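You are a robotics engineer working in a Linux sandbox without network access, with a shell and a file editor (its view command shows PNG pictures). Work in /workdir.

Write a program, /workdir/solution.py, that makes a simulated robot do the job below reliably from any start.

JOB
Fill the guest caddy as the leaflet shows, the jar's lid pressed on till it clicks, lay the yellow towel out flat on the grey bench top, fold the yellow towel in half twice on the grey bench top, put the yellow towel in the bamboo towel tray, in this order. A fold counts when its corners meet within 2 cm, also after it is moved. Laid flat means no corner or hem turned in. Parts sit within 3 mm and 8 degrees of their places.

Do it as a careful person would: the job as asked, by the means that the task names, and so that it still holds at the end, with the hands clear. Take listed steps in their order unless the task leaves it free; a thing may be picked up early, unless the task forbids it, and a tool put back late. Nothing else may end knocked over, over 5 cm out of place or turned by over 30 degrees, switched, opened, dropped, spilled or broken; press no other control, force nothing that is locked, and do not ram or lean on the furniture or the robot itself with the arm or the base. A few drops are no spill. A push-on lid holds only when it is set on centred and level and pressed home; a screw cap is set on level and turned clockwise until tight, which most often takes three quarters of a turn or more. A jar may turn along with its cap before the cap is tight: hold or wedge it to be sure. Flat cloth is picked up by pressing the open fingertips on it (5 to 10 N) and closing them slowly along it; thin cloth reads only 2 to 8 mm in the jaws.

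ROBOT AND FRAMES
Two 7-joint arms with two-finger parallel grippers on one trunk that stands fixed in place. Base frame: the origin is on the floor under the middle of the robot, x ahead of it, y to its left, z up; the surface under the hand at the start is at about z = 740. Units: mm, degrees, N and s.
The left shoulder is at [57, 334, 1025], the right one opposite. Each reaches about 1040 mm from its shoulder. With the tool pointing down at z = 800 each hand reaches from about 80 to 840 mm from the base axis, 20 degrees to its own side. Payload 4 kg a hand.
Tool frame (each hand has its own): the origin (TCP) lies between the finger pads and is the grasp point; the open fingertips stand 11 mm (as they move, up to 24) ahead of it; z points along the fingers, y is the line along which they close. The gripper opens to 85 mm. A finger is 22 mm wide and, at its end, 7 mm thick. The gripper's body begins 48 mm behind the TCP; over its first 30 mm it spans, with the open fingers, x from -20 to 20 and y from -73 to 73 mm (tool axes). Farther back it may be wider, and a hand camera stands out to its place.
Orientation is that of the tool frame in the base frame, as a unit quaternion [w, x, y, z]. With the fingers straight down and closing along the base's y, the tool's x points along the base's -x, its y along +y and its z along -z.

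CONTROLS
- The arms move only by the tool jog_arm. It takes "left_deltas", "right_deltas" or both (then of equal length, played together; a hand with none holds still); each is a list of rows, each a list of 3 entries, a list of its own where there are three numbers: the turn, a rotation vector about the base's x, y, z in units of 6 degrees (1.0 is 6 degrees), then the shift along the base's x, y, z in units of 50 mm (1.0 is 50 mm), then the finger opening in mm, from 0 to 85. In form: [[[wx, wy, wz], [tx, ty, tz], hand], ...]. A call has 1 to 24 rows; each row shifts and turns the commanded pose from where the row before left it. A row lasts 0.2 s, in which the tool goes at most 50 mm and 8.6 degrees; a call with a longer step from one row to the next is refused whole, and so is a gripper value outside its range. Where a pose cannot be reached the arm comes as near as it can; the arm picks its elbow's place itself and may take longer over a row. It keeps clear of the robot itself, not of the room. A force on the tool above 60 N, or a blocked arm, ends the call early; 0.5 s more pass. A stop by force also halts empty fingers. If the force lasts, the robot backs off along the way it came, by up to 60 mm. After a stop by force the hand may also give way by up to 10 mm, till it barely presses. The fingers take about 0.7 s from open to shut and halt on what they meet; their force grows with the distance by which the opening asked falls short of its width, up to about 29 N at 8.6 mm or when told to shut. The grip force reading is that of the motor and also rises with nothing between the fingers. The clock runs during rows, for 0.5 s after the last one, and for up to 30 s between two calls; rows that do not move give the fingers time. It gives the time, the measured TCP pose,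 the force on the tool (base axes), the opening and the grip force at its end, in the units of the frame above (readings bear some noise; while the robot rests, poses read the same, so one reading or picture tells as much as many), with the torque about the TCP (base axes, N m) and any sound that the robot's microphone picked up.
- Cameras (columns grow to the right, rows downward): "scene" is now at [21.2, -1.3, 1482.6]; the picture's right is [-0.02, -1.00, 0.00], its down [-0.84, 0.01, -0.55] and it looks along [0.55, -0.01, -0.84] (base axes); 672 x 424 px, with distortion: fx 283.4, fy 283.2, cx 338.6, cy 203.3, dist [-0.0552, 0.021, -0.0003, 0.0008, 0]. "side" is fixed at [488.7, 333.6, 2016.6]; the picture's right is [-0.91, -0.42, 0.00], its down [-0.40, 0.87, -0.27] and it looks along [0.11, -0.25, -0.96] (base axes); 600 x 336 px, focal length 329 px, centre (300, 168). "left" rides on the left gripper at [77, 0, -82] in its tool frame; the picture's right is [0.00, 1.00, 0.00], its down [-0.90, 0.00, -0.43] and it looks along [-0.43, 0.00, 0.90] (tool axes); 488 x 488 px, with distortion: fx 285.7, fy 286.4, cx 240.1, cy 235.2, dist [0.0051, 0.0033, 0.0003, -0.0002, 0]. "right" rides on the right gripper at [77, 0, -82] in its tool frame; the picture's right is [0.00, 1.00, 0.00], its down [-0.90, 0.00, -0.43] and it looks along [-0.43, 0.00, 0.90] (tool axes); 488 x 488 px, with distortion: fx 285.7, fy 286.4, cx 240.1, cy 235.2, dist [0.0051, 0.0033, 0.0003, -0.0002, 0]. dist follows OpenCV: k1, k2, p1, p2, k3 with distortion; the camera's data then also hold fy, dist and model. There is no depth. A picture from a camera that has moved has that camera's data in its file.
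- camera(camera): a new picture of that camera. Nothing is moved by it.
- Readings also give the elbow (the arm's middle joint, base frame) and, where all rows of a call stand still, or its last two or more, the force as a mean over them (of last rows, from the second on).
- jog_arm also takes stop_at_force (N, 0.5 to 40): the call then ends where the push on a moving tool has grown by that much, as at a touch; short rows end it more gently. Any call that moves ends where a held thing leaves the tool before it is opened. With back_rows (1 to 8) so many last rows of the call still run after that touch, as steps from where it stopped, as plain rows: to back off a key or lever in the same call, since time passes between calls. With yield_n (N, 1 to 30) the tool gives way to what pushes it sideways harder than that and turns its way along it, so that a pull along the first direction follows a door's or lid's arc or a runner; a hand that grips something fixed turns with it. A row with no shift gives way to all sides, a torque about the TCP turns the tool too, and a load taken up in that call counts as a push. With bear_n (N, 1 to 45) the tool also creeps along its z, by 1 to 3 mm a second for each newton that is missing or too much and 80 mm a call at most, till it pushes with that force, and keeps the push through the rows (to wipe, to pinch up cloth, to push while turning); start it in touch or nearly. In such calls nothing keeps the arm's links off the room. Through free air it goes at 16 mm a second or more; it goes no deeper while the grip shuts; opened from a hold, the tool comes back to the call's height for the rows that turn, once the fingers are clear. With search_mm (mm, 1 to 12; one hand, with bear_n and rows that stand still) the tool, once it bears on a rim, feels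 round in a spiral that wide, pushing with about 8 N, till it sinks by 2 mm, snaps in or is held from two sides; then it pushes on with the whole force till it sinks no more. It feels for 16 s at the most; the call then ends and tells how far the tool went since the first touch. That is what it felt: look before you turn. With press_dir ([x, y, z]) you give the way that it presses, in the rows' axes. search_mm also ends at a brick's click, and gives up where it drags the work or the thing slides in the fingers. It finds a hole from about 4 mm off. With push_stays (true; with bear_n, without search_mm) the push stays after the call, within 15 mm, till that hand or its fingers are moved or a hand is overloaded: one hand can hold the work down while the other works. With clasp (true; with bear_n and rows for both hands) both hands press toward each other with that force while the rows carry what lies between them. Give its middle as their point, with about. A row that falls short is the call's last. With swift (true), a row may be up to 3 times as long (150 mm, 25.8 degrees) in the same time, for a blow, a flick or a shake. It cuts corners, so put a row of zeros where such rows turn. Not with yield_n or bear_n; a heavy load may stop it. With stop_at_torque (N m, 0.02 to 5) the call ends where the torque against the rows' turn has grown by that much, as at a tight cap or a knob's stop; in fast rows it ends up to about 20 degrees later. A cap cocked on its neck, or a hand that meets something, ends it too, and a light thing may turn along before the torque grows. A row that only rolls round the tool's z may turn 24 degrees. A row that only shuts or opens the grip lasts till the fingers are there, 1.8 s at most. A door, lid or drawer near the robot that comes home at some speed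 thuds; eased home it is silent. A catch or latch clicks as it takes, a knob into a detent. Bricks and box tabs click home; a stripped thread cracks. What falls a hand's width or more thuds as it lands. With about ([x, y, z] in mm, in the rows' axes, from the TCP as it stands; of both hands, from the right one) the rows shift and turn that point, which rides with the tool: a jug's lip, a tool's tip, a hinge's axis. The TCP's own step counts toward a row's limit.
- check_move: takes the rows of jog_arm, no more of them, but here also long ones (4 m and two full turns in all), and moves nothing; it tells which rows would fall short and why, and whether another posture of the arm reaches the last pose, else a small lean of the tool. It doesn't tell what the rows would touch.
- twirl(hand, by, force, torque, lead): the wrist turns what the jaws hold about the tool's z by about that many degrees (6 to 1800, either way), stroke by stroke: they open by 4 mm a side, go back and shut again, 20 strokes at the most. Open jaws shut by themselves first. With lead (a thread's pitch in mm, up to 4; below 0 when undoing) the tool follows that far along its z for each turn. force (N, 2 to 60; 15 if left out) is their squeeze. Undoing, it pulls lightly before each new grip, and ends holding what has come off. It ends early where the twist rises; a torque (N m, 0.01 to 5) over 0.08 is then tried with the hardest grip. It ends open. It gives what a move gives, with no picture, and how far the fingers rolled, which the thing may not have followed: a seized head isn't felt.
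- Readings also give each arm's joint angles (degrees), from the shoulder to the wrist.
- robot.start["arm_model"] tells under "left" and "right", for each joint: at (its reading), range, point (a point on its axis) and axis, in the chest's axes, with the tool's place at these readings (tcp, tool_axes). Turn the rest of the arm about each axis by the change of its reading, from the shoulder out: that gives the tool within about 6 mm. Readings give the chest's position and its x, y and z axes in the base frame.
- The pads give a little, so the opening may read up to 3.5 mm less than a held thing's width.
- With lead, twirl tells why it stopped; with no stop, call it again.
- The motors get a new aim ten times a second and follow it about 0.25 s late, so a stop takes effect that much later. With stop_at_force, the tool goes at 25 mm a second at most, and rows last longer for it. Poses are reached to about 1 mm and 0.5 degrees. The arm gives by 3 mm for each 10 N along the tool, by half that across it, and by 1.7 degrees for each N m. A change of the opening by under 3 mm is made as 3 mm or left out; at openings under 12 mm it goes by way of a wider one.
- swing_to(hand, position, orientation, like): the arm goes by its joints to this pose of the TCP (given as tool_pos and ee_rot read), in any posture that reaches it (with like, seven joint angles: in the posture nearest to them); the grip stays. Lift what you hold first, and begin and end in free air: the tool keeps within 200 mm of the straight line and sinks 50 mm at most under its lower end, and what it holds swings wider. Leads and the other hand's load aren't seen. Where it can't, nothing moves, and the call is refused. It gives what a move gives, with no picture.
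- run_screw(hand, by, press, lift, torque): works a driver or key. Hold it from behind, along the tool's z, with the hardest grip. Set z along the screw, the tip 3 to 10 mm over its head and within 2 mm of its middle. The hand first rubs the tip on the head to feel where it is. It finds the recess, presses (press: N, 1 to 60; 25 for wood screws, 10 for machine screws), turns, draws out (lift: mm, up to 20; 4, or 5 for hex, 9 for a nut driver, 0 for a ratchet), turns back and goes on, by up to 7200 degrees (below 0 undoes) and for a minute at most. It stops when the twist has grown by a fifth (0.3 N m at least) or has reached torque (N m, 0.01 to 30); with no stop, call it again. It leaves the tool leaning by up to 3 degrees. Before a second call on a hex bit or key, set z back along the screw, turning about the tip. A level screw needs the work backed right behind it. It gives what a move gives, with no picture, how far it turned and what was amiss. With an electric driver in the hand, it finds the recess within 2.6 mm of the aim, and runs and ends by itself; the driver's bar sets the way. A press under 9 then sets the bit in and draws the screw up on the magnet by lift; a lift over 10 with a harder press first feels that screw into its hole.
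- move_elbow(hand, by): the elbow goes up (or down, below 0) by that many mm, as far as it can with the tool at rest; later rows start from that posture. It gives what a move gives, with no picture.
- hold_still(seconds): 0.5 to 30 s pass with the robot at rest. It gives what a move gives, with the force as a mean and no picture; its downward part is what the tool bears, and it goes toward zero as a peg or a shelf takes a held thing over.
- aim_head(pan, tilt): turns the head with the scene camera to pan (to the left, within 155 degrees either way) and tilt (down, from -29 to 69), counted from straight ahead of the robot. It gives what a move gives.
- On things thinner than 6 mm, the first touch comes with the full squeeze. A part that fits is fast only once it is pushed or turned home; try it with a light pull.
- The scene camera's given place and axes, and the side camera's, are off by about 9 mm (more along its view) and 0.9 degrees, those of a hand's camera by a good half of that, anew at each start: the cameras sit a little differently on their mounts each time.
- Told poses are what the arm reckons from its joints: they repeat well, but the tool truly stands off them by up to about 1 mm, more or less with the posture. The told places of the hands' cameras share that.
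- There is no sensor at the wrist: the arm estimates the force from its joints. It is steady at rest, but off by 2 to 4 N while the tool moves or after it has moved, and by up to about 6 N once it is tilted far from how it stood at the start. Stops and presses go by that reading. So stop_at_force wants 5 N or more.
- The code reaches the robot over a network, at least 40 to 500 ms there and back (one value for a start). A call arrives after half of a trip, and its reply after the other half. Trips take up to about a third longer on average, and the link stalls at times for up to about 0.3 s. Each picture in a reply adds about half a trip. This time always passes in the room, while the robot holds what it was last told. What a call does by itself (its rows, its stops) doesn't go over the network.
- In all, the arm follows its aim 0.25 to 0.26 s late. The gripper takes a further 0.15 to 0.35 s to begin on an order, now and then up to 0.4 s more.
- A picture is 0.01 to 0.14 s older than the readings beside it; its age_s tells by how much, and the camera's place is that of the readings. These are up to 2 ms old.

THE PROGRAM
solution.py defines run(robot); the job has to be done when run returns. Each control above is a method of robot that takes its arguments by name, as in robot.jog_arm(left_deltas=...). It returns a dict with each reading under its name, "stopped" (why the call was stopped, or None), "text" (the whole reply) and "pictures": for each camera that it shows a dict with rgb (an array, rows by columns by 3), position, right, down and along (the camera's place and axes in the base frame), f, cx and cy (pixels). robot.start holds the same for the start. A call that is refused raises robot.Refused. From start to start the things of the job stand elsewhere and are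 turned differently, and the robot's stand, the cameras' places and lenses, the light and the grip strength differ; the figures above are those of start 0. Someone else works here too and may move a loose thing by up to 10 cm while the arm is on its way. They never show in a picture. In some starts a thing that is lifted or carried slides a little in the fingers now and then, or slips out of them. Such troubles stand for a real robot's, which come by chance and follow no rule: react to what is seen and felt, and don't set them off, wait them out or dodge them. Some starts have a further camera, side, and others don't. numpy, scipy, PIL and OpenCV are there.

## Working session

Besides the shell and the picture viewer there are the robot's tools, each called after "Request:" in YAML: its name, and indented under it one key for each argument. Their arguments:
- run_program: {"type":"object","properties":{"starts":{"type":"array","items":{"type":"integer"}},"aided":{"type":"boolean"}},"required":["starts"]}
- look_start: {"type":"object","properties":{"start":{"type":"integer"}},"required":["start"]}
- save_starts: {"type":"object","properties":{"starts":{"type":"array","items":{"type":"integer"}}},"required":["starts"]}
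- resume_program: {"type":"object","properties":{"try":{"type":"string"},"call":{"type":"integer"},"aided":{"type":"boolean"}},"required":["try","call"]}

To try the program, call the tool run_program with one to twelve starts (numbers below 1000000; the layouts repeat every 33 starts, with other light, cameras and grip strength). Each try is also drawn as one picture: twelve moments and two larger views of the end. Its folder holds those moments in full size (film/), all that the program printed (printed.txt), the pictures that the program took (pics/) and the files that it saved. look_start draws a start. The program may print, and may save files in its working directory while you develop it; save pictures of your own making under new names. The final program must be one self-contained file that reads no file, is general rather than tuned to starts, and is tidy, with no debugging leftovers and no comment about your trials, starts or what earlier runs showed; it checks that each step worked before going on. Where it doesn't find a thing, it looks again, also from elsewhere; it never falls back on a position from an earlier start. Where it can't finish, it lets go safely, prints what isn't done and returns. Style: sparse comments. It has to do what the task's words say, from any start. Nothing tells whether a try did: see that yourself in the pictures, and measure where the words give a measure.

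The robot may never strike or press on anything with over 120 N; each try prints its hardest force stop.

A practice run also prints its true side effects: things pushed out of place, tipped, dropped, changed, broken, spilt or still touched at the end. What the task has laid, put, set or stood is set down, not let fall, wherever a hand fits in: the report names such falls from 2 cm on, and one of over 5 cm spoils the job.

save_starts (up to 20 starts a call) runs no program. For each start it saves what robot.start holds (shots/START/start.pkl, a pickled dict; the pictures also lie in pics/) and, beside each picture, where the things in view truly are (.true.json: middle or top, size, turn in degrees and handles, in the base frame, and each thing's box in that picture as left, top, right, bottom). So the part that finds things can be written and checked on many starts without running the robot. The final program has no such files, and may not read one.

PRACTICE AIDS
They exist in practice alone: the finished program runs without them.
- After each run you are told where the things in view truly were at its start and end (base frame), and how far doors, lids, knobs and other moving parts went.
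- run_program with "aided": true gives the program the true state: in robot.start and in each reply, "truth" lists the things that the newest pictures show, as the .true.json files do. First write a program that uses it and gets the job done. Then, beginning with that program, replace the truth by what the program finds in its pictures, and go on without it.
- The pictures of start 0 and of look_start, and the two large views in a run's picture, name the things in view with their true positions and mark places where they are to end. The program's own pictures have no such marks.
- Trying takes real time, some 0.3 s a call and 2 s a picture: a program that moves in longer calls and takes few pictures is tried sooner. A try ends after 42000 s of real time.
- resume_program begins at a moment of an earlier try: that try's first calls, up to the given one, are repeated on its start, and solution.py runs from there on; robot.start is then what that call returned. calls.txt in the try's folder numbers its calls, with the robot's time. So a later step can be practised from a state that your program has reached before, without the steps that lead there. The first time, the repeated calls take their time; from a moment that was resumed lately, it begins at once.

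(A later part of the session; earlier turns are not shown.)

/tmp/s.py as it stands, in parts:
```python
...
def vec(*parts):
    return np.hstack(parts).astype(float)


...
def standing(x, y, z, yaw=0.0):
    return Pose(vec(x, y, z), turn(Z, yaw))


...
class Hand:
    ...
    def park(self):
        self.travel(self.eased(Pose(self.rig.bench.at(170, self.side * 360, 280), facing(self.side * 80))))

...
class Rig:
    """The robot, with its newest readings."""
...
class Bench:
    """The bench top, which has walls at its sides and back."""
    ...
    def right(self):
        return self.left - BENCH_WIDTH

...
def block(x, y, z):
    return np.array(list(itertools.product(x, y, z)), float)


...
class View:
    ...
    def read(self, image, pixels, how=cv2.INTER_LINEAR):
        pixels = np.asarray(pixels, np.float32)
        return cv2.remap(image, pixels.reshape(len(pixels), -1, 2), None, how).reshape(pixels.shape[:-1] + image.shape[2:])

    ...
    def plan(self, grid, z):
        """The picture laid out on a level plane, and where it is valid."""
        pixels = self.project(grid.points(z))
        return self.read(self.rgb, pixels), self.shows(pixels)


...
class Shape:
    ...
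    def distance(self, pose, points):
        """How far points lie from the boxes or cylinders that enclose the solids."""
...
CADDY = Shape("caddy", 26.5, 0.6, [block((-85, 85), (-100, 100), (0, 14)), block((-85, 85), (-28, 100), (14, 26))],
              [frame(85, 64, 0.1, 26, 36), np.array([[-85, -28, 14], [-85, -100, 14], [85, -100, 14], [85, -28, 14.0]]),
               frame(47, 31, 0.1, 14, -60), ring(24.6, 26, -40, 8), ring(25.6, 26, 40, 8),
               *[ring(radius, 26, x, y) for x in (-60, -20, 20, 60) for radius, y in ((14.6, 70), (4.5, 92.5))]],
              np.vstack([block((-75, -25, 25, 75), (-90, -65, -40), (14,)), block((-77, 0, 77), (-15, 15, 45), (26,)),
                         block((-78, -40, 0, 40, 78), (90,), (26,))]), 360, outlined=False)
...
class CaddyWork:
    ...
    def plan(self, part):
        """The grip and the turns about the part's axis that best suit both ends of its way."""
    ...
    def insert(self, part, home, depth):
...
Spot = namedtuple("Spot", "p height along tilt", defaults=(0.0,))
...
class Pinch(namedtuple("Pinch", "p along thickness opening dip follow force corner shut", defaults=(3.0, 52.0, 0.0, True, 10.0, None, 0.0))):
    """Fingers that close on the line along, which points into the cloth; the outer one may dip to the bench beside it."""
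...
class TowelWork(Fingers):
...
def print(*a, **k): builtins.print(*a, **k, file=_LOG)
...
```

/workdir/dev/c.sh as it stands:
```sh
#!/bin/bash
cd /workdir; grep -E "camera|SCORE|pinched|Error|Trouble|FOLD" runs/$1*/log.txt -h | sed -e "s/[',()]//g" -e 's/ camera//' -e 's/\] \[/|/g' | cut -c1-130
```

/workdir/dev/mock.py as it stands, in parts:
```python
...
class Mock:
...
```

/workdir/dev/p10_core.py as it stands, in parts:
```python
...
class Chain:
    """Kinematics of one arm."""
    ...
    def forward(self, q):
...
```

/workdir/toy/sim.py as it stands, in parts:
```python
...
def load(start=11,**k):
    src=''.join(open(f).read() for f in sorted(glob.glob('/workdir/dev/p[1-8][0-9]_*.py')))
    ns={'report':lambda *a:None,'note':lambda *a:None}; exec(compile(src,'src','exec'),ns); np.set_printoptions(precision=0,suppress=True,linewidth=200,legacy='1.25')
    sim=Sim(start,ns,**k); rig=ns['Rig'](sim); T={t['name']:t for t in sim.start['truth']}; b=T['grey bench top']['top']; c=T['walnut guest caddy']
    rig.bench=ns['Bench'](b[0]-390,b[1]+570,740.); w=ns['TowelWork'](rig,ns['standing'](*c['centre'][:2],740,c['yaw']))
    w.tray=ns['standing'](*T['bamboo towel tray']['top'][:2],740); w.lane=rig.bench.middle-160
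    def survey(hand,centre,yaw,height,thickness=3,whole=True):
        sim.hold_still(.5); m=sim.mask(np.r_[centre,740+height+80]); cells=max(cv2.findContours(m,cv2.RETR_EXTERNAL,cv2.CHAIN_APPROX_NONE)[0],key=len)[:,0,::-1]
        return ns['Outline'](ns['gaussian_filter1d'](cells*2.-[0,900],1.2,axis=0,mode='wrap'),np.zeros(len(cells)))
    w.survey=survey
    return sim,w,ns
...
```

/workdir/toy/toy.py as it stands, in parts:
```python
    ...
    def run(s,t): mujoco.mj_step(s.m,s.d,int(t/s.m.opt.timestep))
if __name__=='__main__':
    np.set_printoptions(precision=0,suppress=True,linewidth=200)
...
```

```bash
cd /workdir/dev; cat p30_parts.py p35_caddy.py x8.py fake8.py
```

```text
# ---------------------------------------------------------------- seeing rigid things

def ring(radius, z, x=0.0, y=0.0, count=48):
    angles = (np.arange(count) + 0.5) * 2 * np.pi / count
    return np.c_[x + radius * np.cos(angles), y + radius * np.sin(angles), np.full(count, z)]


def frame(half_x, half_y, corner, z, y=0.0):
    loop = ring(corner, z, count=24)
    return loop + np.sign(loop) * [half_x - corner, half_y - corner, 0] + [0, y, 0]


def lathe(*profile):
    return np.vstack([ring(radius, z) for radius, z in profile])


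def cushion(half_x, half_y, height, edge):
    return np.vstack([frame(half_x - inset, half_y - inset, edge - inset + 0.01, z)
                      for a in np.radians([0, 22, 45, 68, 90]) for inset in [edge * (1 - np.cos(a))]
                      for z in (edge * (1 - np.sin(a)), height - edge * (1 - np.sin(a)))])


def walk(loop, spacing):
    """Evenly spread points on a closed line, each with its tangent."""
    legs = np.roll(loop, -1, 0) - loop
    lengths = np.linalg.norm(legs, axis=1) + 1e-9
    ends = np.cumsum(lengths)
    marks = np.arange(spacing / 2, ends[-1], spacing)
    leg = np.searchsorted(ends, marks)
    tangents = legs[leg] / lengths[leg, None]
    return np.c_[loop[leg] + tangents * (marks - ends[leg] + lengths[leg])[:, None], tangents]


class Shape:
    """Convex solids (lower ones first), edges on top, and points that show the colour. The origin is under its foot."""

    def __init__(self, name, hue, saturation, solids, loops, paint, period=0, outlined=True):
        self.name, self.solids, self.paint, self.period, self.outlined = name, solids, paint, period, outlined
        self.hue, self.saturation = hue, saturation
        self.points = np.vstack(solids)
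        self.size = self.points.max(0)
        self.reach = np.linalg.norm(self.points[:, :2], axis=1).max()
        self.spacing = max(2.5, self.reach / 22)
        self.edges = np.vstack([np.zeros((0, 6)), *[walk(loop, self.spacing) for loop in loops]])

    def contour(self, pose, view):
        """The points and tangents, in the thing's own frame, at which a picture should show edges."""
        found = [self.edges if (view.camera().p - pose.apply(self.size * Z)) @ pose.R[:, 2] > 0 else self.edges[:0]]
        covers = []
        for solid in self.solids[::-1] if self.outlined else ():
            pixels = view.project(pose.apply(solid)).astype(np.float32)
            hull = cv2.convexHull(pixels, returnPoints=False)[:, 0]
            rim = walk(solid[hull], self.spacing)
            for cover in covers:
                rim = rim[[cv2.pointPolygonTest(cover, tuple(p), True) < -2 for p in view.project(pose.apply(rim[:, :3]))]]
            covers.append(pixels[hull])
            found.append(rim)
        return np.vstack(found)

    def likeness(self, view):
        along, across = np.moveaxis(view.chroma @ turn(Z, self.hue)[:2, :2], -1, 0)
        return np.exp(-((along - self.saturation) / (0.04 + 0.35 * self.saturation)) ** 2
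                      - (across / (0.035 + 0.14 * self.saturation)) ** 2).astype(np.float32)

    def distance(self, pose, points):
        """How far points lie from the boxes or cylinders that enclose the solids."""
        local, nearest = pose.inverse().apply(points), np.inf
        for solid in self.solids:
            low, high = solid.min(0), solid.max(0)
            out = np.maximum(low - local, local - high)
            if not self.period:
                out = np.c_[np.linalg.norm(local[:, :2], axis=1) - high[0], out[:, 2]]
            nearest = np.minimum(nearest, np.linalg.norm(np.maximum(out, 0), axis=1) + np.minimum(out.max(1), 0))
        return nearest


def bottle(colour, hue, saturation):
    return Shape(f"{colour} bottle", hue, saturation, [lathe((14.1, 1), (14.1, 58.5), (9.6, 67)), lathe((9.6, 67), (9.6, 79.7))],
                 [ring(9.6, 79.7)], np.vstack([ring(12.5, 61, count=8), ring(11, 54, count=4)]))


def cup(name, hue, saturation, radius, wall, height):
    return Shape(name, hue, saturation, [lathe((radius, 1), (radius, height))], [ring(radius, height), ring(radius - wall, height)],
                 np.vstack([ring(radius - wall / 2, height, count=10), ring(radius - wall, height - 8, count=6)]))


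BOTTLES = [bottle("green", 122, 0.45), bottle("yellow", 46, 0.8), bottle("blue", 210, 0.65), bottle("pink", 349, 0.36)]
JAR = cup("jar", 155, 0.12, 24.1, 3.6, 46.3)
TUMBLER = cup("tumbler", 31, 0.1, 25, 3.3, 78.5)
LID = Shape("lid", 32, 0.4, [lathe((23.9, 6.8), (23.9, 15.3), (22.5, 17))], [], np.vstack([ring(19, 17, count=10), ring(8, 17, count=4)]))
DISH = Shape("soap dish", 155, 0.12, [np.vstack([frame(45.8, 29.8, 7, 2), frame(46, 30, 7, 16.6)])], [frame(42, 26, 2, 17)],
             np.vstack([walk(frame(43, 27, 4, 17), 18)[:, :3]]), 180)
SOAP = Shape("soap", 275, 0.3, [cushion(35.3, 20.4, 24, 6)], [], block((-29, -10, 10, 29), (-14, 0, 14), (23,)), 180)
PARTS = [*BOTTLES, JAR, TUMBLER, LID, DISH, SOAP]

CADDY = Shape("caddy", 26.5, 0.6, [block((-85, 85), (-100, 100), (0, 14)), block((-85, 85), (-28, 100), (14, 26))],
              [frame(85, 64, 0.1, 26, 36), np.array([[-85, -28, 14], [-85, -100, 14], [85, -100, 14], [85, -28, 14.0]]),
               frame(47, 31, 0.1, 14, -60), ring(24.6, 26, -40, 8), ring(25.6, 26, 40, 8),
               *[ring(radius, 26, x, y) for x in (-60, -20, 20, 60) for radius, y in ((14.6, 70), (4.5, 92.5))]],
              np.vstack([block((-75, -25, 25, 75), (-90, -65, -40), (14,)), block((-77, 0, 77), (-15, 15, 45), (26,)),
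                         block((-78, -40, 0, 40, 78), (90,), (26,))]), 360, outlined=False)
FULL_CADDY = Shape("filled caddy", 0, 0, [block((-85, 85), (-100, 100), (0, 38)), block((-75, 75), (-18, 86), (38, 88))], [], None, 360)
BAMBOO = Shape("towel tray", 36, 0.47, [np.vstack([frame(130 - inset, 105 - inset, 13 - inset, z) for inset, z in ((1, 1), (0, 4), (0, 24.5), (1, 27), (3.5, 28))])],
               [frame(123.3, 98.3, 6, 26)], block((-118, -60, 0, 60, 118), (-92, -30, 30, 92), (20,)), 180)

UPRIGHT = np.array([5, 5, 0, 0, 0, 5.0])


class Sighting(namedtuple("Sighting", "pose support colour seen")):
    """A pose, with the shares of its edges that were found, of its colour, and of it that was in sight."""

    @property
    def merit(self):
        return self.support * min(1, self.colour / 0.25) * min(1, self.seen / 0.4)

    @property
    def good(self):
        return self.merit > 0.52


def solve(residuals, guess, weight):
    """Robust least squares for unknowns that each have a spread of 1 about 0."""
    for _ in range(4):
        error = residuals(guess)
        J = np.column_stack([(residuals(guess + 1e-3 * e) - error) / 1e-3 for e in np.eye(len(guess))])
        trust = weight / (1 + (error / max(0.5, 1.5 * np.median(np.abs(error)))) ** 2)
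        guess = guess - np.linalg.solve(J.T * trust @ J + np.eye(len(guess)), J.T @ (trust * error) + guess)
    return guess


def fit(shape, pose, views, spread=UPRIGHT, reaches=(3, 2, 1.5), axes=np.eye(3), mount_spread=()):
    """Draws a pose onto the edges in the pictures; with mount_spread the camera's seat on the hand is fitted too."""
    spread = vec(spread, mount_spread)
    first_mount = views[0].hand.mount

    def state(unknowns):
        change = unknowns * spread
        mount = first_mount + change[6:] if len(mount_spread) else None
        middle = pose.apply(shape.size * Z / 2)
        R = turn(axes @ change[3:6], 1)
        return Pose(middle + axes @ change[:3] + R @ (pose.p - middle), R @ pose.R), mount

    def residuals(unknowns):
        now, mount = state(unknowns)
        return np.concatenate([((view.project(now.apply(points), mount) - pixels) * normals).sum(1)
                               for view, points, pixels, normals in matches])

    unknowns = np.zeros(len(spread))
    for reach in reaches:
        now, mount = state(unknowns)
        matches, shown, total = [], 0, 0
        for view in views:
            contour = shape.contour(now, view)
            pixels, normals, visible = view.trace(now, contour, mount)
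            pixels, found = view.nearest_edges(pixels, normals, reach)
            matches.append((view, *(column[found & visible] for column in (contour[:, :3], pixels, normals))))
            shown, total = shown + visible.sum(), total + len(visible)
        if sum(len(match[1]) for match in matches) < 12:
            return Sighting(pose, 0, 0, 0)
        unknowns = solve(residuals, unknowns, 1.0)
    now, mount = state(unknowns)
    if mount is not None:
        views[0].hand.mount = mount
    colours = np.concatenate([view.read(shape.likeness(view), pixels)[view.shows(pixels)] for view in views
                              for pixels in [view.project(now.apply(shape.paint))[None]]])
    return Sighting(now, (np.abs(residuals(unknowns)) < 0.9).sum() / shown, colours.sum() / max(len(colours), 2), shown / total)


def search(shape, views, rest, centre=None, radius=np.inf):
    """The best sighting of a thing that lies like the pose rest, but for its place and yaw."""
    bench = views[0].hand.rig.bench
    period = shape.period if abs(rest.R[2, 2]) > 0.9 else 360
    likeness = [shape.likeness(view) for view in views]
    arm = np.linalg.norm(rest.apply(shape.points)[:, :2] - rest.p[:2], axis=1).max()

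    def place(candidates, points):
        x, y, yaw = candidates.T[:, :, None].astype(np.float32)
        cos, sin = np.cos(yaw), np.sin(yaw)
        return np.stack([x + cos * points[:, 0] - sin * points[:, 1], y + sin * points[:, 0] + cos * points[:, 1],
                         np.broadcast_to(points[:, 2], (len(x), len(points)))], -1)

    def pose_of(candidate):
        return standing(*candidate[:2], 0, np.degrees(candidate[2])) @ rest

    def score(candidates, contours, step):
        paint = place(candidates, rest.apply(shape.paint))
        sums = np.zeros((4, len(candidates)))
        for view, like, contour in zip(views, likeness, contours):
            pixels = view.project(paint)
            shown = view.shows(pixels)
            sums[:2] += (view.read(like, pixels) * shown).sum(1), shown.sum(1) + 1
            if len(contour):
                ends = rest.apply(np.vstack([contour[:, :3], contour[:, :3] + contour[:, 3:]]))
                pixels, ahead = np.split(view.project(place(candidates, ends)), 2, axis=1)
                shown = view.shows(pixels)
                sums[2:] += (view.edge_match(pixels, ahead - pixels, step) * shown).sum(1), shown.sum(1) + 0.15 * len(contour)
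        return np.sqrt(sums[0] / sums[1]) * (0.2 + sums[2] / np.maximum(sums[3], 1))

    coarse = max(4.0, arm / 9)
    grid = Grid(bench.front, bench.front + 600, bench.right, bench.left, coarse)
    cells = grid.points(rest.apply(shape.paint)[:, 2].mean())
    tinted = sum(view.read(cv2.blur(like, (9, 9)), pixels) * view.shows(pixels)
                 for view, like in zip(views, likeness) for pixels in [view.project(cells)]) > 0.3
    if centre is not None:
        tinted &= np.linalg.norm(cells[..., :2] - centre[:2], axis=2) < radius + arm
    tinted = cv2.dilate(tinted.astype(np.uint8), np.ones((7, 7) if arm < 60 else (1, 1))) > 0
    if centre is not None:
        tinted &= np.linalg.norm(cells[..., :2] - centre[:2], axis=2) < radius + coarse
    yaws = np.arange(0, np.radians(period) + 1e-6, 1.3 * coarse / arm)
    candidates = np.array([(*cell[:2], yaw) for cell in cells[tinted] for yaw in yaws]).reshape(-1, 3)
    if not len(candidates):
        return Sighting(rest, 0, 0, 0)
    sparse = shape.edges[::len(shape.edges) // 50 + 1] if rest.R[2, 2] > 0.9 else shape.edges[:0]
    scores = np.concatenate([score(candidates[i:i + 5000], [sparse] * len(views), coarse) for i in range(0, len(candidates), 5000)])
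    moves = block((-1, 0, 1), (-1, 0, 1), (-1 / arm, 0, 1 / arm) if period else (0,))
    results = []
    for _ in range(6):
        best, step = candidates[scores.argmax()], coarse
        scores[(np.linalg.norm(candidates[:, :2] - best[:2], axis=1) < 2.1 * coarse)
               & (np.abs(wrap(candidates[:, 2] - best[2], np.radians(period or 360))) * arm < 2.8 * coarse)] = -1
        contours = [shape.contour(pose_of(best), view) for view in views]
        while step > 0.6:
            near = score(best + step * moves, contours, step)
            best, step = best + step * moves[near.argmax()], step * 0.7
        results.append((near.max(), best))
    pose = pose_of(max(results, key=lambda result: result[0])[1])
    return fit(shape, pose, views, UPRIGHT * [1, 1, 1, 1, 1, period > 0])


# ---------------------------------------------------------------- filling the caddy

TRAY_FLOOR, TRAY_RIM, CLEAR_HEIGHT = 6.0, 13.0, 100.0
PITCHES = {0: 0, 12: 0.5, -12: 0.8, 22: 1.5, -22: 2, 32: 3, -32: 3.5, 45: 5, -45: 5.5}

# Where each part belongs in the caddy's frame, and how deep it goes in there.
SEATS = {**{part: (standing(x, 70, 8), 18) for part, x in zip(BOTTLES, (-60, -20, 20, 60))},
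         JAR: (standing(-40, 8, 8), 18), TUMBLER: (standing(40, 8, 8), 18), LID: (standing(-40, 8, 47.2), 6.8),
         DISH: (standing(0, -60, 8), 6), SOAP: (standing(0, -60, 12), 13)}

# The middle of the pads' contact, the line they close along, and how far they may reach below that middle.
Grip = namedtuple("Grip", "point closing width opening room cost")
GRIPS = {**dict.fromkeys(BOTTLES, [Grip((0, 0, 48), 0, 28, 40, 11, 0), Grip((0, 0, 73), 0, 19, 31, 6, 2)]),
         JAR: [Grip((0, 0, 35), 0, 48, 60, 12, 0)], TUMBLER: [Grip((0, 0, 62), 0, 50, 62, 15, 0)],
         LID: [Grip((0, 0, 12.5), 0, 48, 60, 4, 0)],
         DISH: [Grip((0, 28, 12.8), 90, 4, 14, 4.2, 0), Grip((44, 0, 12.8), 0, 4, 14, 4.2, 1.5)],
         SOAP: [Grip((0, 0, 17), 90, 40, 50, 5, 0), Grip((0, 0, 17), 0, 70, 82, 5, 2)]}
Transfer = namedtuple("Transfer", "grip tool spin_from spin_to then")


@functools.cache
def gripper_balls(opening):
    """Points (x, y, z, radius) that cover the gripper and its camera."""
    palm, _, *fingers = gripper_blocks(opening, 14)
    points = np.vstack([a + t * (b - a) for part in (palm, *fingers)
                        for a, b in itertools.combinations(part, 2) for t in (0, 0.25, 0.5, 0.75, 1)])
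    points = np.unique(points.round(1), axis=0)
    return np.vstack([np.c_[points, np.zeros(len(points))], TOOL_BALLS[TOOL_BALLS[:, 2] < -90]])


def spun(pose, degrees):
    return pose @ standing(0, 0, 0, degrees)


class CaddyWork:
    def __init__(self, rig):
        self.rig, self.hand = rig, rig.left
        self.caddy, self.loose, self.placed = None, {}, {}

    @property
    def bench(self):
        return self.rig.bench

    def things(self):
        return {**self.loose, **{part: self.caddy @ pose for part, pose in self.placed.items()}}

    def seat(self, part):
        seat = SEATS[part][0]
        under = {LID: JAR, SOAP: DISH}.get(part)
        if under in self.placed:
            seat = Pose(vec(self.placed[under].p[:2], seat.p[2]), seat.R)
        return self.caddy @ seat

    # ---- looking

    def masked(self, view, shape, held=()):
        """The view without the things that may stand in front of a shape."""
        view, eye, things = copy.copy(view), view.camera().p, self.things()
        view.free = view.free.copy()
        for other, pose in [*things.items(), *held]:
            if shape is CADDY or (other is not shape and shape in things and (other, shape) not in ((JAR, LID), (DISH, SOAP))
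                                  and norm((pose.p - eye)[:2]) < norm((things[shape].p - eye)[:2])):
                view.hide(pose.apply(other.points), 5)
        return view

    def survey(self, first_views):
        """Finds the caddy, sets the hand camera's seat by it, and finds the walls and the parts."""
        hand = self.hand
        self.find_caddy()
        views = [hand.look_at(self.caddy.p, yaw, pitch, 270) for yaw, pitch in ((-25, 20), (25, -5), (70, 22), (115, 0))]
        first = search(CADDY, views[1:2], standing(0, 0, self.bench.z)).pose
        sighting = fit(CADDY, first, views, [8, 8, 0.5, 0, 0, 3], (9, 7, 5, 4, 3, 2, 1.5), mount_spread=[4, 4, 4, 0.6, 0.6, 0.6])
        report("calibration", CADDY, sighting, hand.mount)
        if not sighting.good:
            raise Trouble("the caddy does not keep its place from picture to picture")
        self.caddy = sighting.pose
        views = [hand.look_at(self.bench.at(440, 430, 30), yaw, pitch, 300) for yaw, pitch in ((90, 8), (40, 18))]
        self.rig.bench = find_bench(first_views + views)
        report("bench", vars(self.bench))
        for part in PARTS:
            sighting = search(part, views, standing(0, 0, self.bench.z + TRAY_FLOOR))
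            report("survey", part, sighting)
            if sighting.good:
                self.loose[part] = sighting.pose

    def find_caddy(self):
        for x, y, yaw in ((370, 160, 25), (330, 0, 0), (330, 300, 70)):
            view = self.hand.look_at(self.bench.at(x, y), yaw, 0, 430)
            sighting = search(CADDY, [view], standing(0, 0, self.bench.z))
            report("find", CADDY, sighting)
            if sighting.good:
                self.caddy = sighting.pose
                return
        raise Trouble("the caddy was not found")

    def find_part(self, part):
        """Looks for a part that is not where it was last seen."""
        last = self.loose.pop(part, None)
        targets = [self.bench.at(*place) for place in ((430, 420), (370, 180), (180, 330), (200, 0))]
        for target in ([vec(last.p[:2], self.bench.z)] if last else []) + targets:
            views = [self.hand.look_at(target, yaw, 8, 330) for yaw in (80, 20)]
            sightings = [search(part, views, standing(0, 0, self.bench.z + z)) for z in (0, TRAY_FLOOR)]
            sighting = max(sightings, key=lambda s: s.merit)
            report("find", part, sighting)
            if sighting.good:
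                self.loose[part] = sighting.pose
                return
        raise Trouble(f"the {part.name} was not found")

    def check_caddy(self, view, held=()):
        """Takes up the caddy's place from a picture; false if it is not to be seen there."""
        view = self.masked(view, CADDY, held)
        sighting = fit(CADDY, self.caddy, [view], [1, 1, 0, 0, 0, 0.7])
        report("caddy", CADDY, sighting, sighting.pose.p - self.caddy.p)
        if sighting.support < 0.55:
            sighting = search(CADDY, [view], standing(0, 0, self.caddy.p[2]))
            report("caddy again", CADDY, sighting)
        if sighting.support < 0.55 or sighting.seen < 0.12:
            return False
        self.caddy = sighting.pose
        return True

    # ---- planning

    def clearance(self, tool, opening, part, floor):
        balls = gripper_balls(opening)
        points, radii = tool.apply(balls[:, :3]), balls[:, 3]
        gaps = [self.bench.room(points) - 5, points[:, 2] - floor, CADDY.distance(self.caddy, points)]
        gaps += [other.distance(pose, points) for other, pose in self.things().items()
                 if other is not part and norm((pose.p - tool.p)[:2]) < 180]
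        gaps = np.min(gaps, axis=0) - radii
        return gaps.min(), gaps[points[:, 2] > points[:, 2].min() + 14].min()

    def lifted(self, tool, pose):
        return tool.shifted(Z * (self.bench.z + CLEAR_HEIGHT - pose.p[2]))

    def plan(self, part):
        """The grip and the turns about the part's axis that best suit both ends of its way."""
        hand, source, seat = self.hand, self.loose[part], self.seat(part)
        spins = range(0, 360, part.period or 15)

        def options(pose, tool, grip, floor):
            for spin in spins:
                down = spun(pose, spin) @ tool
                wrists = [at.apply([0, 0, -hand.chain.lengths[2]]) for at in (down, self.lifted(down, pose))]
                span = max(norm(wrist - hand.chain.shoulder) for wrist in wrists)
                room = self.bench.room(wrists[0]) - 46
                if span < 722 and room > 15 and down.R[2, 2] < -0.6:
                    tips, rest = self.clearance(down, grip.opening, part, floor)
                    if tips > (-3 if part is SOAP else 0.5) and rest > 2:
                        yield max(0, span - 685) / 10 + max(0, 12 - rest) / 2.5 + max(0, 60 - room) / 15, spin, down

        ranked = []
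        for grip, side, pitch in itertools.product(GRIPS[part], (90, -90) if part is DISH else (90,), PITCHES):
            R = facing(grip.closing + side, pitch)
            beyond = (grip.room - 11 * abs(R[2, 0])) / -R[2, 2]
            tool = Pose(grip.point + (beyond - tip_ahead(grip.width)) * R[:, 2], R)
            ends = list(options(seat, tool, grip, self.bench.z))
            for a, b in itertools.product(options(source, tool, grip, source.p[2] + 1) if ends else (), ends):
                turning = norm(rotvec(b[2].R @ a[2].R.T))
                aside = norm(self.caddy.inverse().apply(b[2].apply([60, 0, 0]))[:2])
                cost = grip.cost + PITCHES[pitch] * max(1, 8 / grip.room) + a[0] + b[0] + turning / 120 + aside / 100
                if turning < 165:
                    ranked.append((cost + norm(rotvec(a[2].R @ hand.pose.R.T)) / 200, grip, tool, a, b))
        best, chosen = np.inf, None
        for tried, (cost, grip, tool, a, b) in enumerate(sorted(ranked, key=lambda entry: entry[0])[:150]):
            if cost >= best or (chosen and tried > 25):
                break
            then = [a[2], self.lifted(a[2], source), self.lifted(b[2], seat), b[2]]
            strain = hand.route(then[1], then)[0]
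            if strain < 10 and cost + strain < best:
                best, chosen = cost + strain, Transfer(grip, tool, a[1], b[1], then)
                note = (round(cost, 1), round(strain, 1), grip.point, 'pitch', round(np.degrees(np.arccos(-tool.R[2, 2]))), 'yaw', round(wrap(a[2].yaw + 180)), round(wrap(b[2].yaw + 180)), tried)
        if chosen is None:
            raise Trouble(f"there is no way to take the {part.name}")
        report("plan", part.name, note)
        return chosen

    # ---- handling

    def take(self, part):
        """Picks a part up; gives the transfer that was chosen."""
        hand = self.hand
        for _ in range(4):
            if part not in self.loose:
                self.find_part(part)
            transfer, before = self.plan(part), self.loose[part]
            hand.travel(transfer.then[1], transfer.then, grip=85)
            view = self.masked(hand.look(), part)
            sighting = search(part, [view], standing(0, 0, before.p[2]), before.p, 8)
            report("hover", part, sighting, sighting.pose.p - before.p)
            if not sighting.good:
                self.find_part(part)
                continue
            yaw = before.yaw + wrap(sighting.pose.yaw - before.yaw, part.period or 1e-6)
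            self.loose[part] = pose = standing(*sighting.pose.p, yaw)
            if pose.steps_to(before, 6, 5) < 1:
                break
        else:
            raise Trouble(f"the {part.name} does not keep its place")
        down = spun(pose, transfer.spin_from) @ transfer.tool
        hand.move(down.shifted(Z * max(25, part.size[2] - transfer.grip.point[2] + 22)), grip=transfer.grip.opening)
        hand.move(down, step=5, stop_at_force=10)
        if self.rig.stopped:
            self.rise()
            del self.loose[part]
            raise Trouble(f"something is in the way at the {part.name}")
        hand.home_in(down, 0.6, 2)
        hand.set_grip(0)
        report("grip", part.name, hand.opening, (hand.pose.p - down.p))
        if not max(1.5, transfer.grip.width - 5) < hand.opening < transfer.grip.width + 3:
            hand.set_grip(transfer.grip.opening)
            self.rise()
            del self.loose[part]
            raise Trouble(f"the {part.name} was missed")
        # The pads centre the part between them and leave it where it was along them.
        held = hand.pose.inverse() @ spun(pose, transfer.spin_from)
        ideal = transfer.tool.inverse()
        return transfer, Pose(vec(held.p[0], ideal.p[1], held.p[2]), ideal.R)

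    def rise(self):
        pose = self.hand.pose
        self.hand.move(pose.at_height(max(pose.p[2], self.bench.z + CLEAR_HEIGHT + 35)), may_stop=True)

    def gauge(self, part, held, view):
        """How a part really sits in the fingers."""
        tool = self.hand.pose
        sighting = fit(part, tool @ held, [view], [0.6, 0.6, 0.5, 0.15, 0.4, 0.4], axes=tool.R)
        seen = tool.inverse() @ sighting.pose
        report("gauge", part, sighting, seen.p - held.p, rotvec(seen.R @ held.R.T))
        wide = fit(part, tool @ held, [view], [5, 0.7, 5, 0.2, 5, 0.7], (12, 9, 6, 4, 3, 2, 1.5), tool.R)
        slid = tool.inverse() @ wide.pose
        report("gauge wide", part, wide, slid.p - held.p, rotvec(slid.R @ held.R.T))
        return slid if wide.support > sighting.support + 0.12 else seen

    def put(self, part):
        hand, depth = self.hand, SEATS[part][1]
        transfer, held = self.take(part)
        last = self.loose.pop(part)
        try:
            hand.move(self.lifted(hand.pose, last), step=25)
            for _ in range(3):
                seat = spun(self.seat(part), transfer.spin_to)
                hand.move(self.lifted(seat @ held.inverse(), seat), step=30)
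                view = hand.look()
                held = self.gauge(part, held, view)
                if not self.check_caddy(view, [(part, hand.pose @ held)]):
                    raise Trouble("the caddy is not where it was")
                if norm(self.seat(part).p - seat.p) < 6:
                    break
            home = spun(self.seat(part), transfer.spin_to) @ held.inverse()
            self.insert(part, home, depth)
        except Trouble:
            report("lost", part.name, hand.opening, self.rig.text[-300:])
            self.rig.picture("scene"); self.rig.picture("left")
            self.loose[part] = last
            raise
        hand.set_grip(transfer.grip.opening)
        hand.move(self.lifted(hand.pose, self.seat(part)))
        hand.set_grip(85)
        self.placed[part] = SEATS[part][0]
        view = hand.look()
        self.check_caddy(view)
        sighting = fit(part, self.seat(part), [self.masked(view, part)], [2, 2, 0, 0, 0, 2], (4, 3, 2, 1.5))
        report("placed", part, sighting, self.caddy.inverse().apply(sighting.pose.p) - SEATS[part][0].p)
        report("placed z", part, fit(part, self.seat(part), [self.masked(view, part)], [2, 2, 3, 0, 0, 2], (4, 3, 2, 1.5)))
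        if sighting.good:
            self.placed[part] = self.caddy.inverse() @ sighting.pose

    def insert(self, part, home, depth):
        hand = self.hand
        above = home.shifted(Z * (depth + 4))
        hand.move(above, step=20)
        hand.home_in(above, 0.35)
        hand.move(home.shifted(-2 * Z), step=2.5, stop_at_force=6)
        short = hand.pose.p[2] - home.p[2]
        report("insert", part.name, round(short, 1), hand.pose.p - home.p, hand.force, self.rig.stopped)
        if part is LID or short > 3.5:
            hand.stay(2, bear_n=25 if part is LID else 10, search_mm=4, press_dir=[0, 0, -1])
            report("search", part.name, hand.pose.p - home.p, hand.force, self.rig.text[-400:])
        if part is LID:
            hand.stay(6, bear_n=42, press_dir=[0, 0, -1])
            report("press", part.name, hand.pose.p - home.p, hand.force, self.rig.text[-400:])
@guarded
def run(robot):
    rig=Rig(robot); L,R=rig.hands
    first=[View(p) for n,p in robot.start['pictures'].items() if n not in ('left','right')]
    b=rig.bench=find_bench(first)
    if b.room(L.pose.p)<120: L.shift(Y*(b.room(L.pose.p)-120))
    TowelWork(rig,0).park(R)
    w=CaddyWork(rig); w.survey(first)
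    for part in PARTS:
        for attempt in range(2):
            try: w.put(part); break
            except Trouble as e:
                print('Trouble',e)
                if L.grip==0 and L.opening>2: return
                w.rise()
    rig.picture('scene')
def _true(sh):
    t=TRUTH[NAMES[sh.name]]; return standing(*t['centre'][:2],t['foot_top_z'][0],t['yaw'] if sh.period else 0)
def search(sh,*a,**k): return Sighting(_true(sh),1,1,1)
def fit(sh,pose,*a,**k): return Sighting(pose,1,1,1)
def find_bench(v):
    b=TRUTH['grey bench top']['top']; return Bench(b[0]-390,b[1]+570,740.)
_take=CaddyWork.take
_sg=Hand.set_grip
def _set(h,o):
    _sg(h,o)
    if o==0: h.rig.state['left_opening']=W[0]
Hand.set_grip=_set
_plan=CaddyWork.plan; W=[0]
def _p(s,part):
    t=_plan(s,part); W[0]=t.grip.width; return t
CaddyWork.plan=_p
for f in __import__('glob').glob(f'/workdir/shots/{START}/pics/*.true.json'):
    for t in __import__('json').load(open(f))['things']: TRUTH[t['name']]=t
```

```bash
cd /workdir; tail -30 runs/046_start11/log.txt | cut -c1-420; ls runs/046_start11 runs/046_start11/film; cat runs/046_start11/printed.txt | tail -20
```

```text
#22 jog_a t=195.4 w=581 {'bear_n': 10.0, 'press_dir': [0, 0, -1]} l [493.4 -93.7 768.7] j[ 32  78 -12  28  -8  97 -34] F[-0.4 -1.3 12.9] o11.3 r [327.8 -84.4 769.5] j[ 60  37  21 121 -22  28 -23] F[-0.5  2.4 10.9] o7.7  
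  > pinched [7.7, 11.3]
#23 camera right ('[[322, -83, 752], [308, -311, 744], [303, -319, 751], [325, -88, 800]]', 0.43, 800.0)
   ELBOW? right predicted [-14.  27.   1. 136. -55.  46.  61.] step 11.4
#24 jog_a t=198.7 w=679  l [ 482.4 -190.4  858.6] j[ 38  67 -13  32 -10  87 -38] F[-1.1 -0.1  1.7] o9.1 r [ 323.6 -211.6  853.8] j[-19  27  -6 136 -54  43  60] F[ 2.6  0.4 -1.2] o6.5  
#25 camera right ('[[317, -200, 842], [309, -314, 744], [305, -323, 751], [322, -233, 875]]', 0.29, 875.0)
#26 jog_a t=201.1 w=741  l [ 485.9 -251.4  797.2] j[ 40  72 -14  34 -11  72 -34] F[ 1.8 -0.4  2. ] o9.1 r [ 326.7 -275.8  784.9] j[-39  50  -4 130 -54  47  88] F[ 2.5 -0.9  0.5] o6.5  {'the right upper arm leant on something, up to 17 N': ''}
#27 camera right ('[[321, -262, 776], [309, -313, 744], [304, -322, 751], [324, -300, 801]]', 0.27, 805.0)
#28 jog_a t=203.7 w=791  l [ 487.9 -225.1  807.4] j[ 37  68 -15  42 -11  70 -32] F[-1.1 -3.   1.1] o70.3 r [ 325.6 -257.4  806. ] j[-37  46  -6 133 -55  47  85] F[ 2.7 -1.4 -2.1] o70.3  {'the right upper arm leant on something, up to 26 N': ''}
#29 camera right ('[[345, -263, 813], [309, -313, 744], [304, -322, 751], [324, -302, 810]]', 0.27, 813.0)
#30 jog_a t=206.9 w=837  l [ 484.5 -293.1  850.9] j[ 42  69 -15  31 -12  72 -35] F[-0.6 -1.4 -0.3] o70.3 r [ 323.3 -325.4  851.5] j[-42  39   0 126 -41  61  76] F[ 2.5 -0.2 -2.2] o70.3  {'the right forearm leant on something, up to 11 N': ''}
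#31 camera right ('[[309, -307, 767], [309, -313, 743], [303, -322, 748], [305, -324, 754]]', 0.27, 777.0)
#32 jog_a t=208.7 w=845  l [ 482.8 -291.1  936.2] j[ 41  62 -16  33 -12  74 -36] F[ 1.5 -1.8 -5. ] o70.3 r [ 321.2 -320.8  949. ] j[-41  24   1 122 -37  76  64] F[ 3.9 -2.  -2. ] o70.3 stopped in row 4 (right hand): the arm was blocked (forearm on something outside); the commanded pose is now t {'the right forearm leant on something, up to 41 N': '', 'stops so far': 1}
Traceback (most recent call last):
  File "solution.py", line 1743, in run
    try: f(robot)
         ~^^^^^^^
  File "solution.py", line 1976, in run
    fold2f(w,l,(d[1]+d[2])/2,198); L.park()
    ~~~~~~^^^^^^^^^^^^^^^^^^^^^^^
  File "solution.py", line 1954, in fold2f
    w.withdraw(L,R); rig.picture('right'); score('fold2')
    ~~~~~~~~~~^^^^^
  File "solution.py", line 1436, in withdraw
    self.rig.move({hand: [hand.pose.shifted(30 * Z), hand.eased(hand.pose.shifted(HOVER * Z))] for hand in hands})
    ~~~~~~~~~~~~~^^^^^^^^^^^^^^^^^^^^^^^^^^^^^^^^^^^^^^^^^^^^^^^^^^^^^^^^^^^^^^^^^^^^^^^^^^^^^^^^^^^^^^^^^^^^^^^^^
  File "solution.py", line 450, in move
    raise Trouble(self.stopped)
<run_path>.Trouble: stopped in row 4 (right hand): the arm was blocked (forearm on something outside); the commanded pose is now the measured one

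runs/046_start11:
calls.txt
film
film.png
log.txt
pics
printed.txt
solution.py

runs/046_start11/film:
00_132s.png
01_132s.png
02_140s.png
03_140s.png
04_153s.png
05_163s.png
06_171s.png
07_182s.png
08_195s.png
09_195s.png
10_207s.png
11_209s.png
y", line 450, in move
    raise Trouble(self.stopped)
<run_path>.Trouble: stopped in row 4 (right hand): the arm was blocked (forearm on something outside); the commanded pose is now the measured one
```

View /workdir/runs/046_start11/film/10_207s.png

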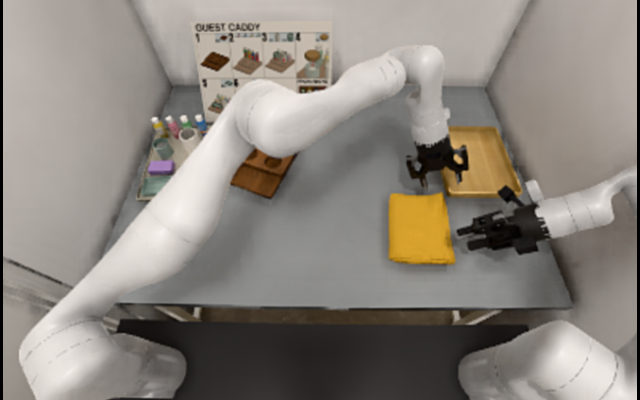

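```bash
cd /workdir; cat > /tmp/e.py <<'E'
import pickle,numpy as np
exec(open('dev/p10_core.py').read())
s=pickle.load(open('shots/11/start.pkl','rb'))
ch=Chain(s['arm_model']['right'],np.array(s['chest position']))
for q in ([-19,27,-6,136,-54,43,60],[-39,50,-4,130,-54,47,88],[-37,46,-6,133,-55,47,85],[-42,39,0,126,-41,61,76],[-41,24,1,122,-37,76,64]):
    p,pts,_=ch.forward(np.array(q,float)); print(q,p.p.round(),'elbow',pts[3].round(),'wrist',pts[5].round())
import json,glob
for f in glob.glob('shots/11/pics/*scene*.true.json'):
    for t in json.load(open(f))['things']: print(t['name'],{k:v for k,v in t.items() if k in('centre','top','size','yaw')})
E
python3 /tmp/e.py
```

```text
[-19, 27, -6, 136, -54, 43, 60] [ 326. -209.  856.] elbow [ 238. -397. 1400.] wrist [ 333. -399. 1100.]
[-39, 50, -4, 130, -54, 47, 88] [ 330. -283.  781.] elbow [ 307. -537. 1296.] wrist [ 321. -518.  982.]
[-37, 46, -6, 133, -55, 47, 85] [ 323. -257.  806.] elbow [ 298. -516. 1318.] wrist [ 320. -494. 1005.]
[-42, 39, 0, 126, -41, 61, 76] [ 319. -323.  850.] elbow [ 253. -511. 1352.] wrist [ 318. -561. 1048.]
[-41, 24, 1, 122, -37, 76, 64] [ 323. -322.  951.] elbow [ 186. -446. 1409.] wrist [ 320. -560. 1149.]
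walnut guest caddy {'centre': [614.0, 190.0, 753.0], 'size': [170.0, 200.0, 26.0], 'yaw': -112.0}
green shampoo bottle {'centre': [730.0, 430.0, 786.0], 'size': [28.0, 28.0, 80.0], 'yaw': -86.0}
yellow conditioner bottle {'centre': [723.0, 519.0, 786.0], 'size': [28.0, 28.0, 80.0], 'yaw': -86.0}
blue shower gel bottle {'centre': [733.0, 385.0, 786.0], 'size': [28.0, 28.0, 80.0], 'yaw': -86.0}
pink body milk bottle {'centre': [727.0, 475.0, 786.0], 'size': [28.0, 28.0, 80.0], 'yaw': -86.0}
cotton pad jar {'centre': [655.0, 494.0, 769.0], 'size': [48.0, 48.0, 46.0], 'yaw': -86.0}
white tumbler {'centre': [662.0, 399.0, 785.0], 'size': [50.0, 50.0, 78.0], 'yaw': -86.0}
guest soap dish {'centre': [523.0, 472.0, 754.0], 'size': [92.0, 60.0, 17.0], 'yaw': -86.0}
lavender soap bar {'centre': [588.0, 484.0, 758.0], 'size': [70.0, 40.0, 24.0], 'yaw': -86.0}
wooden jar lid {'centre': [592.0, 394.0, 754.0], 'size': [48.0, 48.0, 17.0], 'yaw': -86.0}
yellow towel {'centre': [622.0, -98.0, 762.0]}
grey bench top {'top': [600.0, -10.0, 740.0], 'size': [1140.0, 780.0], 'yaw': -90.0}
bamboo towel tray {'top': [630.0, -450.0, 746.0], 'size': [196.0, 246.0], 'yaw': -90.0}
cream toiletries tray {'centre': [624.0, 442.0, 746.0], 'size': [200.0, 280.0, 13.0], 'yaw': -86.0}
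```

```bash
cd /workdir; dev/c.sh 046_start11 | head -20; cat > /tmp/place.py <<'E'
import sys,pickle,json,glob,time
src=''.join(open(f).read() for f in sorted(glob.glob('/workdir/dev/p[1-8][0-9]_*.py')))
exec(src)
def report(*a): pass
sys.path.insert(0,'/workdir/dev'); from mock import Mock
def world(i):
    m=Mock(i,globals()); T={t['name']:t for t in m.start['truth']}
    rig=Rig(m); b=T['grey bench top']['top']; rig.bench=Bench(b[0]-390,b[1]+570,740.)
    c=T['walnut guest caddy']; w=TowelWork(rig,standing(*c['centre'][:2],740,c['yaw']))
    rig.right.park(); 
    try: rig.left.park()
    except Trouble: pass
    return rig,w
def fold2(w,hem,y,side,T):
    near,far=(w.left,w.right) if side>0 else (w.right,w.left)
    u=vec(0,side); v=vec(1,0); along=90*side
    r=vec(hem,y+side*147); l=vec(hem,y-side*153)
    insets={near:15,far:168}; more={near:0,far:8}; k={near:1,far:0}
    P={h:Pinch(l+32*u+i*v,along,6,78,5) for h,i in insets.items()}
    st=[(212,35,0),(150,100,0),(120,92,.8*T),(74,45,T),(62,20,T),(50,50,T),(25,65,T),(25,150,T/2)]
    path=lambda hold:[Spot(r+insets[hold.hand]*v-(a+10)*u,h+more[hold.hand],along,t*k[hold.hand]) for a,h,t in st]
    return w.plan(P,path)
if __name__=='__main__':
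  for i in map(int,sys.argv[1:]):
    rig,w=world(i); b=rig.bench
    print('start',i,'mid',b.middle,'front',b.front,'caddy',w.caddy.p[:2]-[b.front,b.middle],round(w.caddy.yaw))
    for side in (1,-1):
      for dy in ((-195,-165,-135) if side>0 else (-165,-135,-105,-75)):
        row=[]
        for hem in (60,90,120):
            pts=block(np.linspace(b.front+hem-20,b.front+hem+230,8),np.linspace(b.middle+dy-155,b.middle+dy+155,9),(745,))
            gap=CADDY.distance(w.caddy,pts).min()
            c,ch=fold2(w,b.front+hem,b.middle+dy,side,45)
            row.append('%5.1f g%3d'%(c,gap))
        print('  side',side,'dy',dy,*row,flush=True)
E
export OMP_NUM_THREADS=1; time (python3 /tmp/place.py 16 3 11 > /tmp/o1 & python3 /tmp/place.py 17 24 32 > /tmp/o2; wait); cat /tmp/o1 /tmp/o2
```

```text
  > pinched [6.7 7.7]
#8 right [[290 -21 767|276 -317 765|271 -328 774|257 -40 779]] 0.08 962.0
#10 right [[314 -21 743|308 -319 744|303 -328 751|312 -33 761]] 0.52 772.0
#13 right [[314 -21 743|308 -319 744|304 -328 751|312 -33 761]] 0.53 761.0
#15 right [[314 -21 743|308 -319 744|304 -328 751|312 -33 761]] 0.53 761.0
SCORE fold1 open 0.53 top 761.0 spread 307 [[314 -21 743|308 -319 744|304 -328 751|312 -33 761]]
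  > pinched [7.7 11.3]
#23 right [[322 -83 752|308 -311 744|303 -319 751|325 -88 800]] 0.43 800.0
#25 right [[317 -200 842|309 -314 744|305 -323 751|322 -233 875]] 0.29 875.0
#27 right [[321 -262 776|309 -313 744|304 -322 751|324 -300 801]] 0.27 805.0
#29 right [[345 -263 813|309 -313 744|304 -322 751|324 -302 810]] 0.27 813.0
#31 right [[309 -307 767|309 -313 743|303 -322 748|305 -324 754]] 0.27 777.0
    raise Troubleself.stopped
<run_path>.Trouble: stopped in row 4 right hand: the arm was blocked forearm on something outside; the commanded pose is now the m
start 16 mid -110.0 front 260.0 caddy [401. 146.] -7
  side 1 dy -195   inf g 98   inf g 94   inf g 90
  side 1 dy -165   inf g 68   inf g 64   inf g 61
  side 1 dy -135   inf g 39   inf g 34   inf g 31
  side -1 dy -165  13.4 g 68  12.1 g 64  13.5 g 61
  side -1 dy -135   7.4 g 39   7.4 g 34   8.2 g 31
  side -1 dy -105   7.1 g 16   6.6 g  5   inf g  1
  side -1 dy -75   8.6 g 17   6.6 g -5   inf g -5
start 3 mid -60.0 front 210.0 caddy [293. 181.] -66
  side 1 dy -195   inf g104   inf g103   inf g102
  side 1 dy -165   6.1 g 74   9.2 g 73   9.3 g 72
  side 1 dy -135   6.9 g 46   5.5 g 44   5.1 g 43
  side -1 dy -165  13.4 g 74  11.9 g 73  12.9 g 72
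  side -1 dy -135  10.3 g 46   8.8 g 44   6.7 g 43
  side -1 dy -105  14.6 g 18   9.5 g 16   7.6 g 14
  side -1 dy -75   inf g -5   inf g -5   inf g -5
start 11 mid -10.0 front 210.0 caddy [404. 200.] -112
  side 1 dy -195   7.4 g180   7.1 g168   7.0 g157
  side 1 dy -165   9.0 g152   6.5 g141   5.4 g129
  side 1 dy -135   4.6 g124   4.6 g113   4.6 g102
  side -1 dy -165  14.5 g152  13.0 g141  12.9 g129
  side -1 dy -135  12.3 g124   9.9 g113   8.1 g102
  side -1 dy -105   8.7 g 96  10.7 g 85   9.3 g 74
  side -1 dy -75   8.4 g 68  11.4 g 57  10.3 g 46
start 17 mid -110.0 front 210.0 caddy [341. 159.] 47
  side 1 dy -195   inf g 95   inf g 77   inf g 68
  side 1 dy -165   inf g 73   inf g 52   inf g 39
  side 1 dy -135   inf g 51   inf g 30   inf g 10
  side -1 dy -165  12.7 g 73  13.0 g 52  13.3 g 39
  side -1 dy -135  11.6 g 51   9.9 g 30   7.0 g 10
  side -1 dy -105  11.5 g 29  10.8 g  9  10.4 g -5
  side -1 dy -75  13.8 g  7   inf g -5   inf g -5
start 24 mid 40.0 front 210.0 caddy [402. 156.] 156
  side 1 dy -195   8.9 g124   7.8 g112   7.4 g100
  side 1 dy -165   6.7 g 97   6.0 g 85   6.1 g 72
  side 1 dy -135   4.7 g 69   5.2 g 57   5.2 g 45
  side -1 dy -165  13.0 g 97   inf g 85  13.4 g 72
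  side -1 dy -135  13.1 g 69  11.5 g 57  10.5 g 45
  side -1 dy -105   7.9 g 42  11.9 g 30  15.9 g 17
  side -1 dy -75   6.8 g 14   7.3 g  2  11.8 g -5
start 32 mid 90.0 front 210.0 caddy [358. 130.] 15
  side 1 dy -195   6.3 g 52   6.2 g 54   6.3 g 52
  side 1 dy -165   5.9 g 24   5.7 g 25   6.3 g 23
  side 1 dy -135   5.9 g  9   5.7 g -3   5.6 g -5
  side -1 dy -165  13.8 g 24  12.1 g 25   inf g 23
  side -1 dy -135  11.0 g  9  14.6 g -3   inf g -5
  side -1 dy -105   7.2 g  1  10.4 g -5   inf g -5
  side -1 dy -75   6.6 g -5  12.3 g -5   inf g -5
real	4m55.489s
user	8m44.652s
sys	0m0.264s
```

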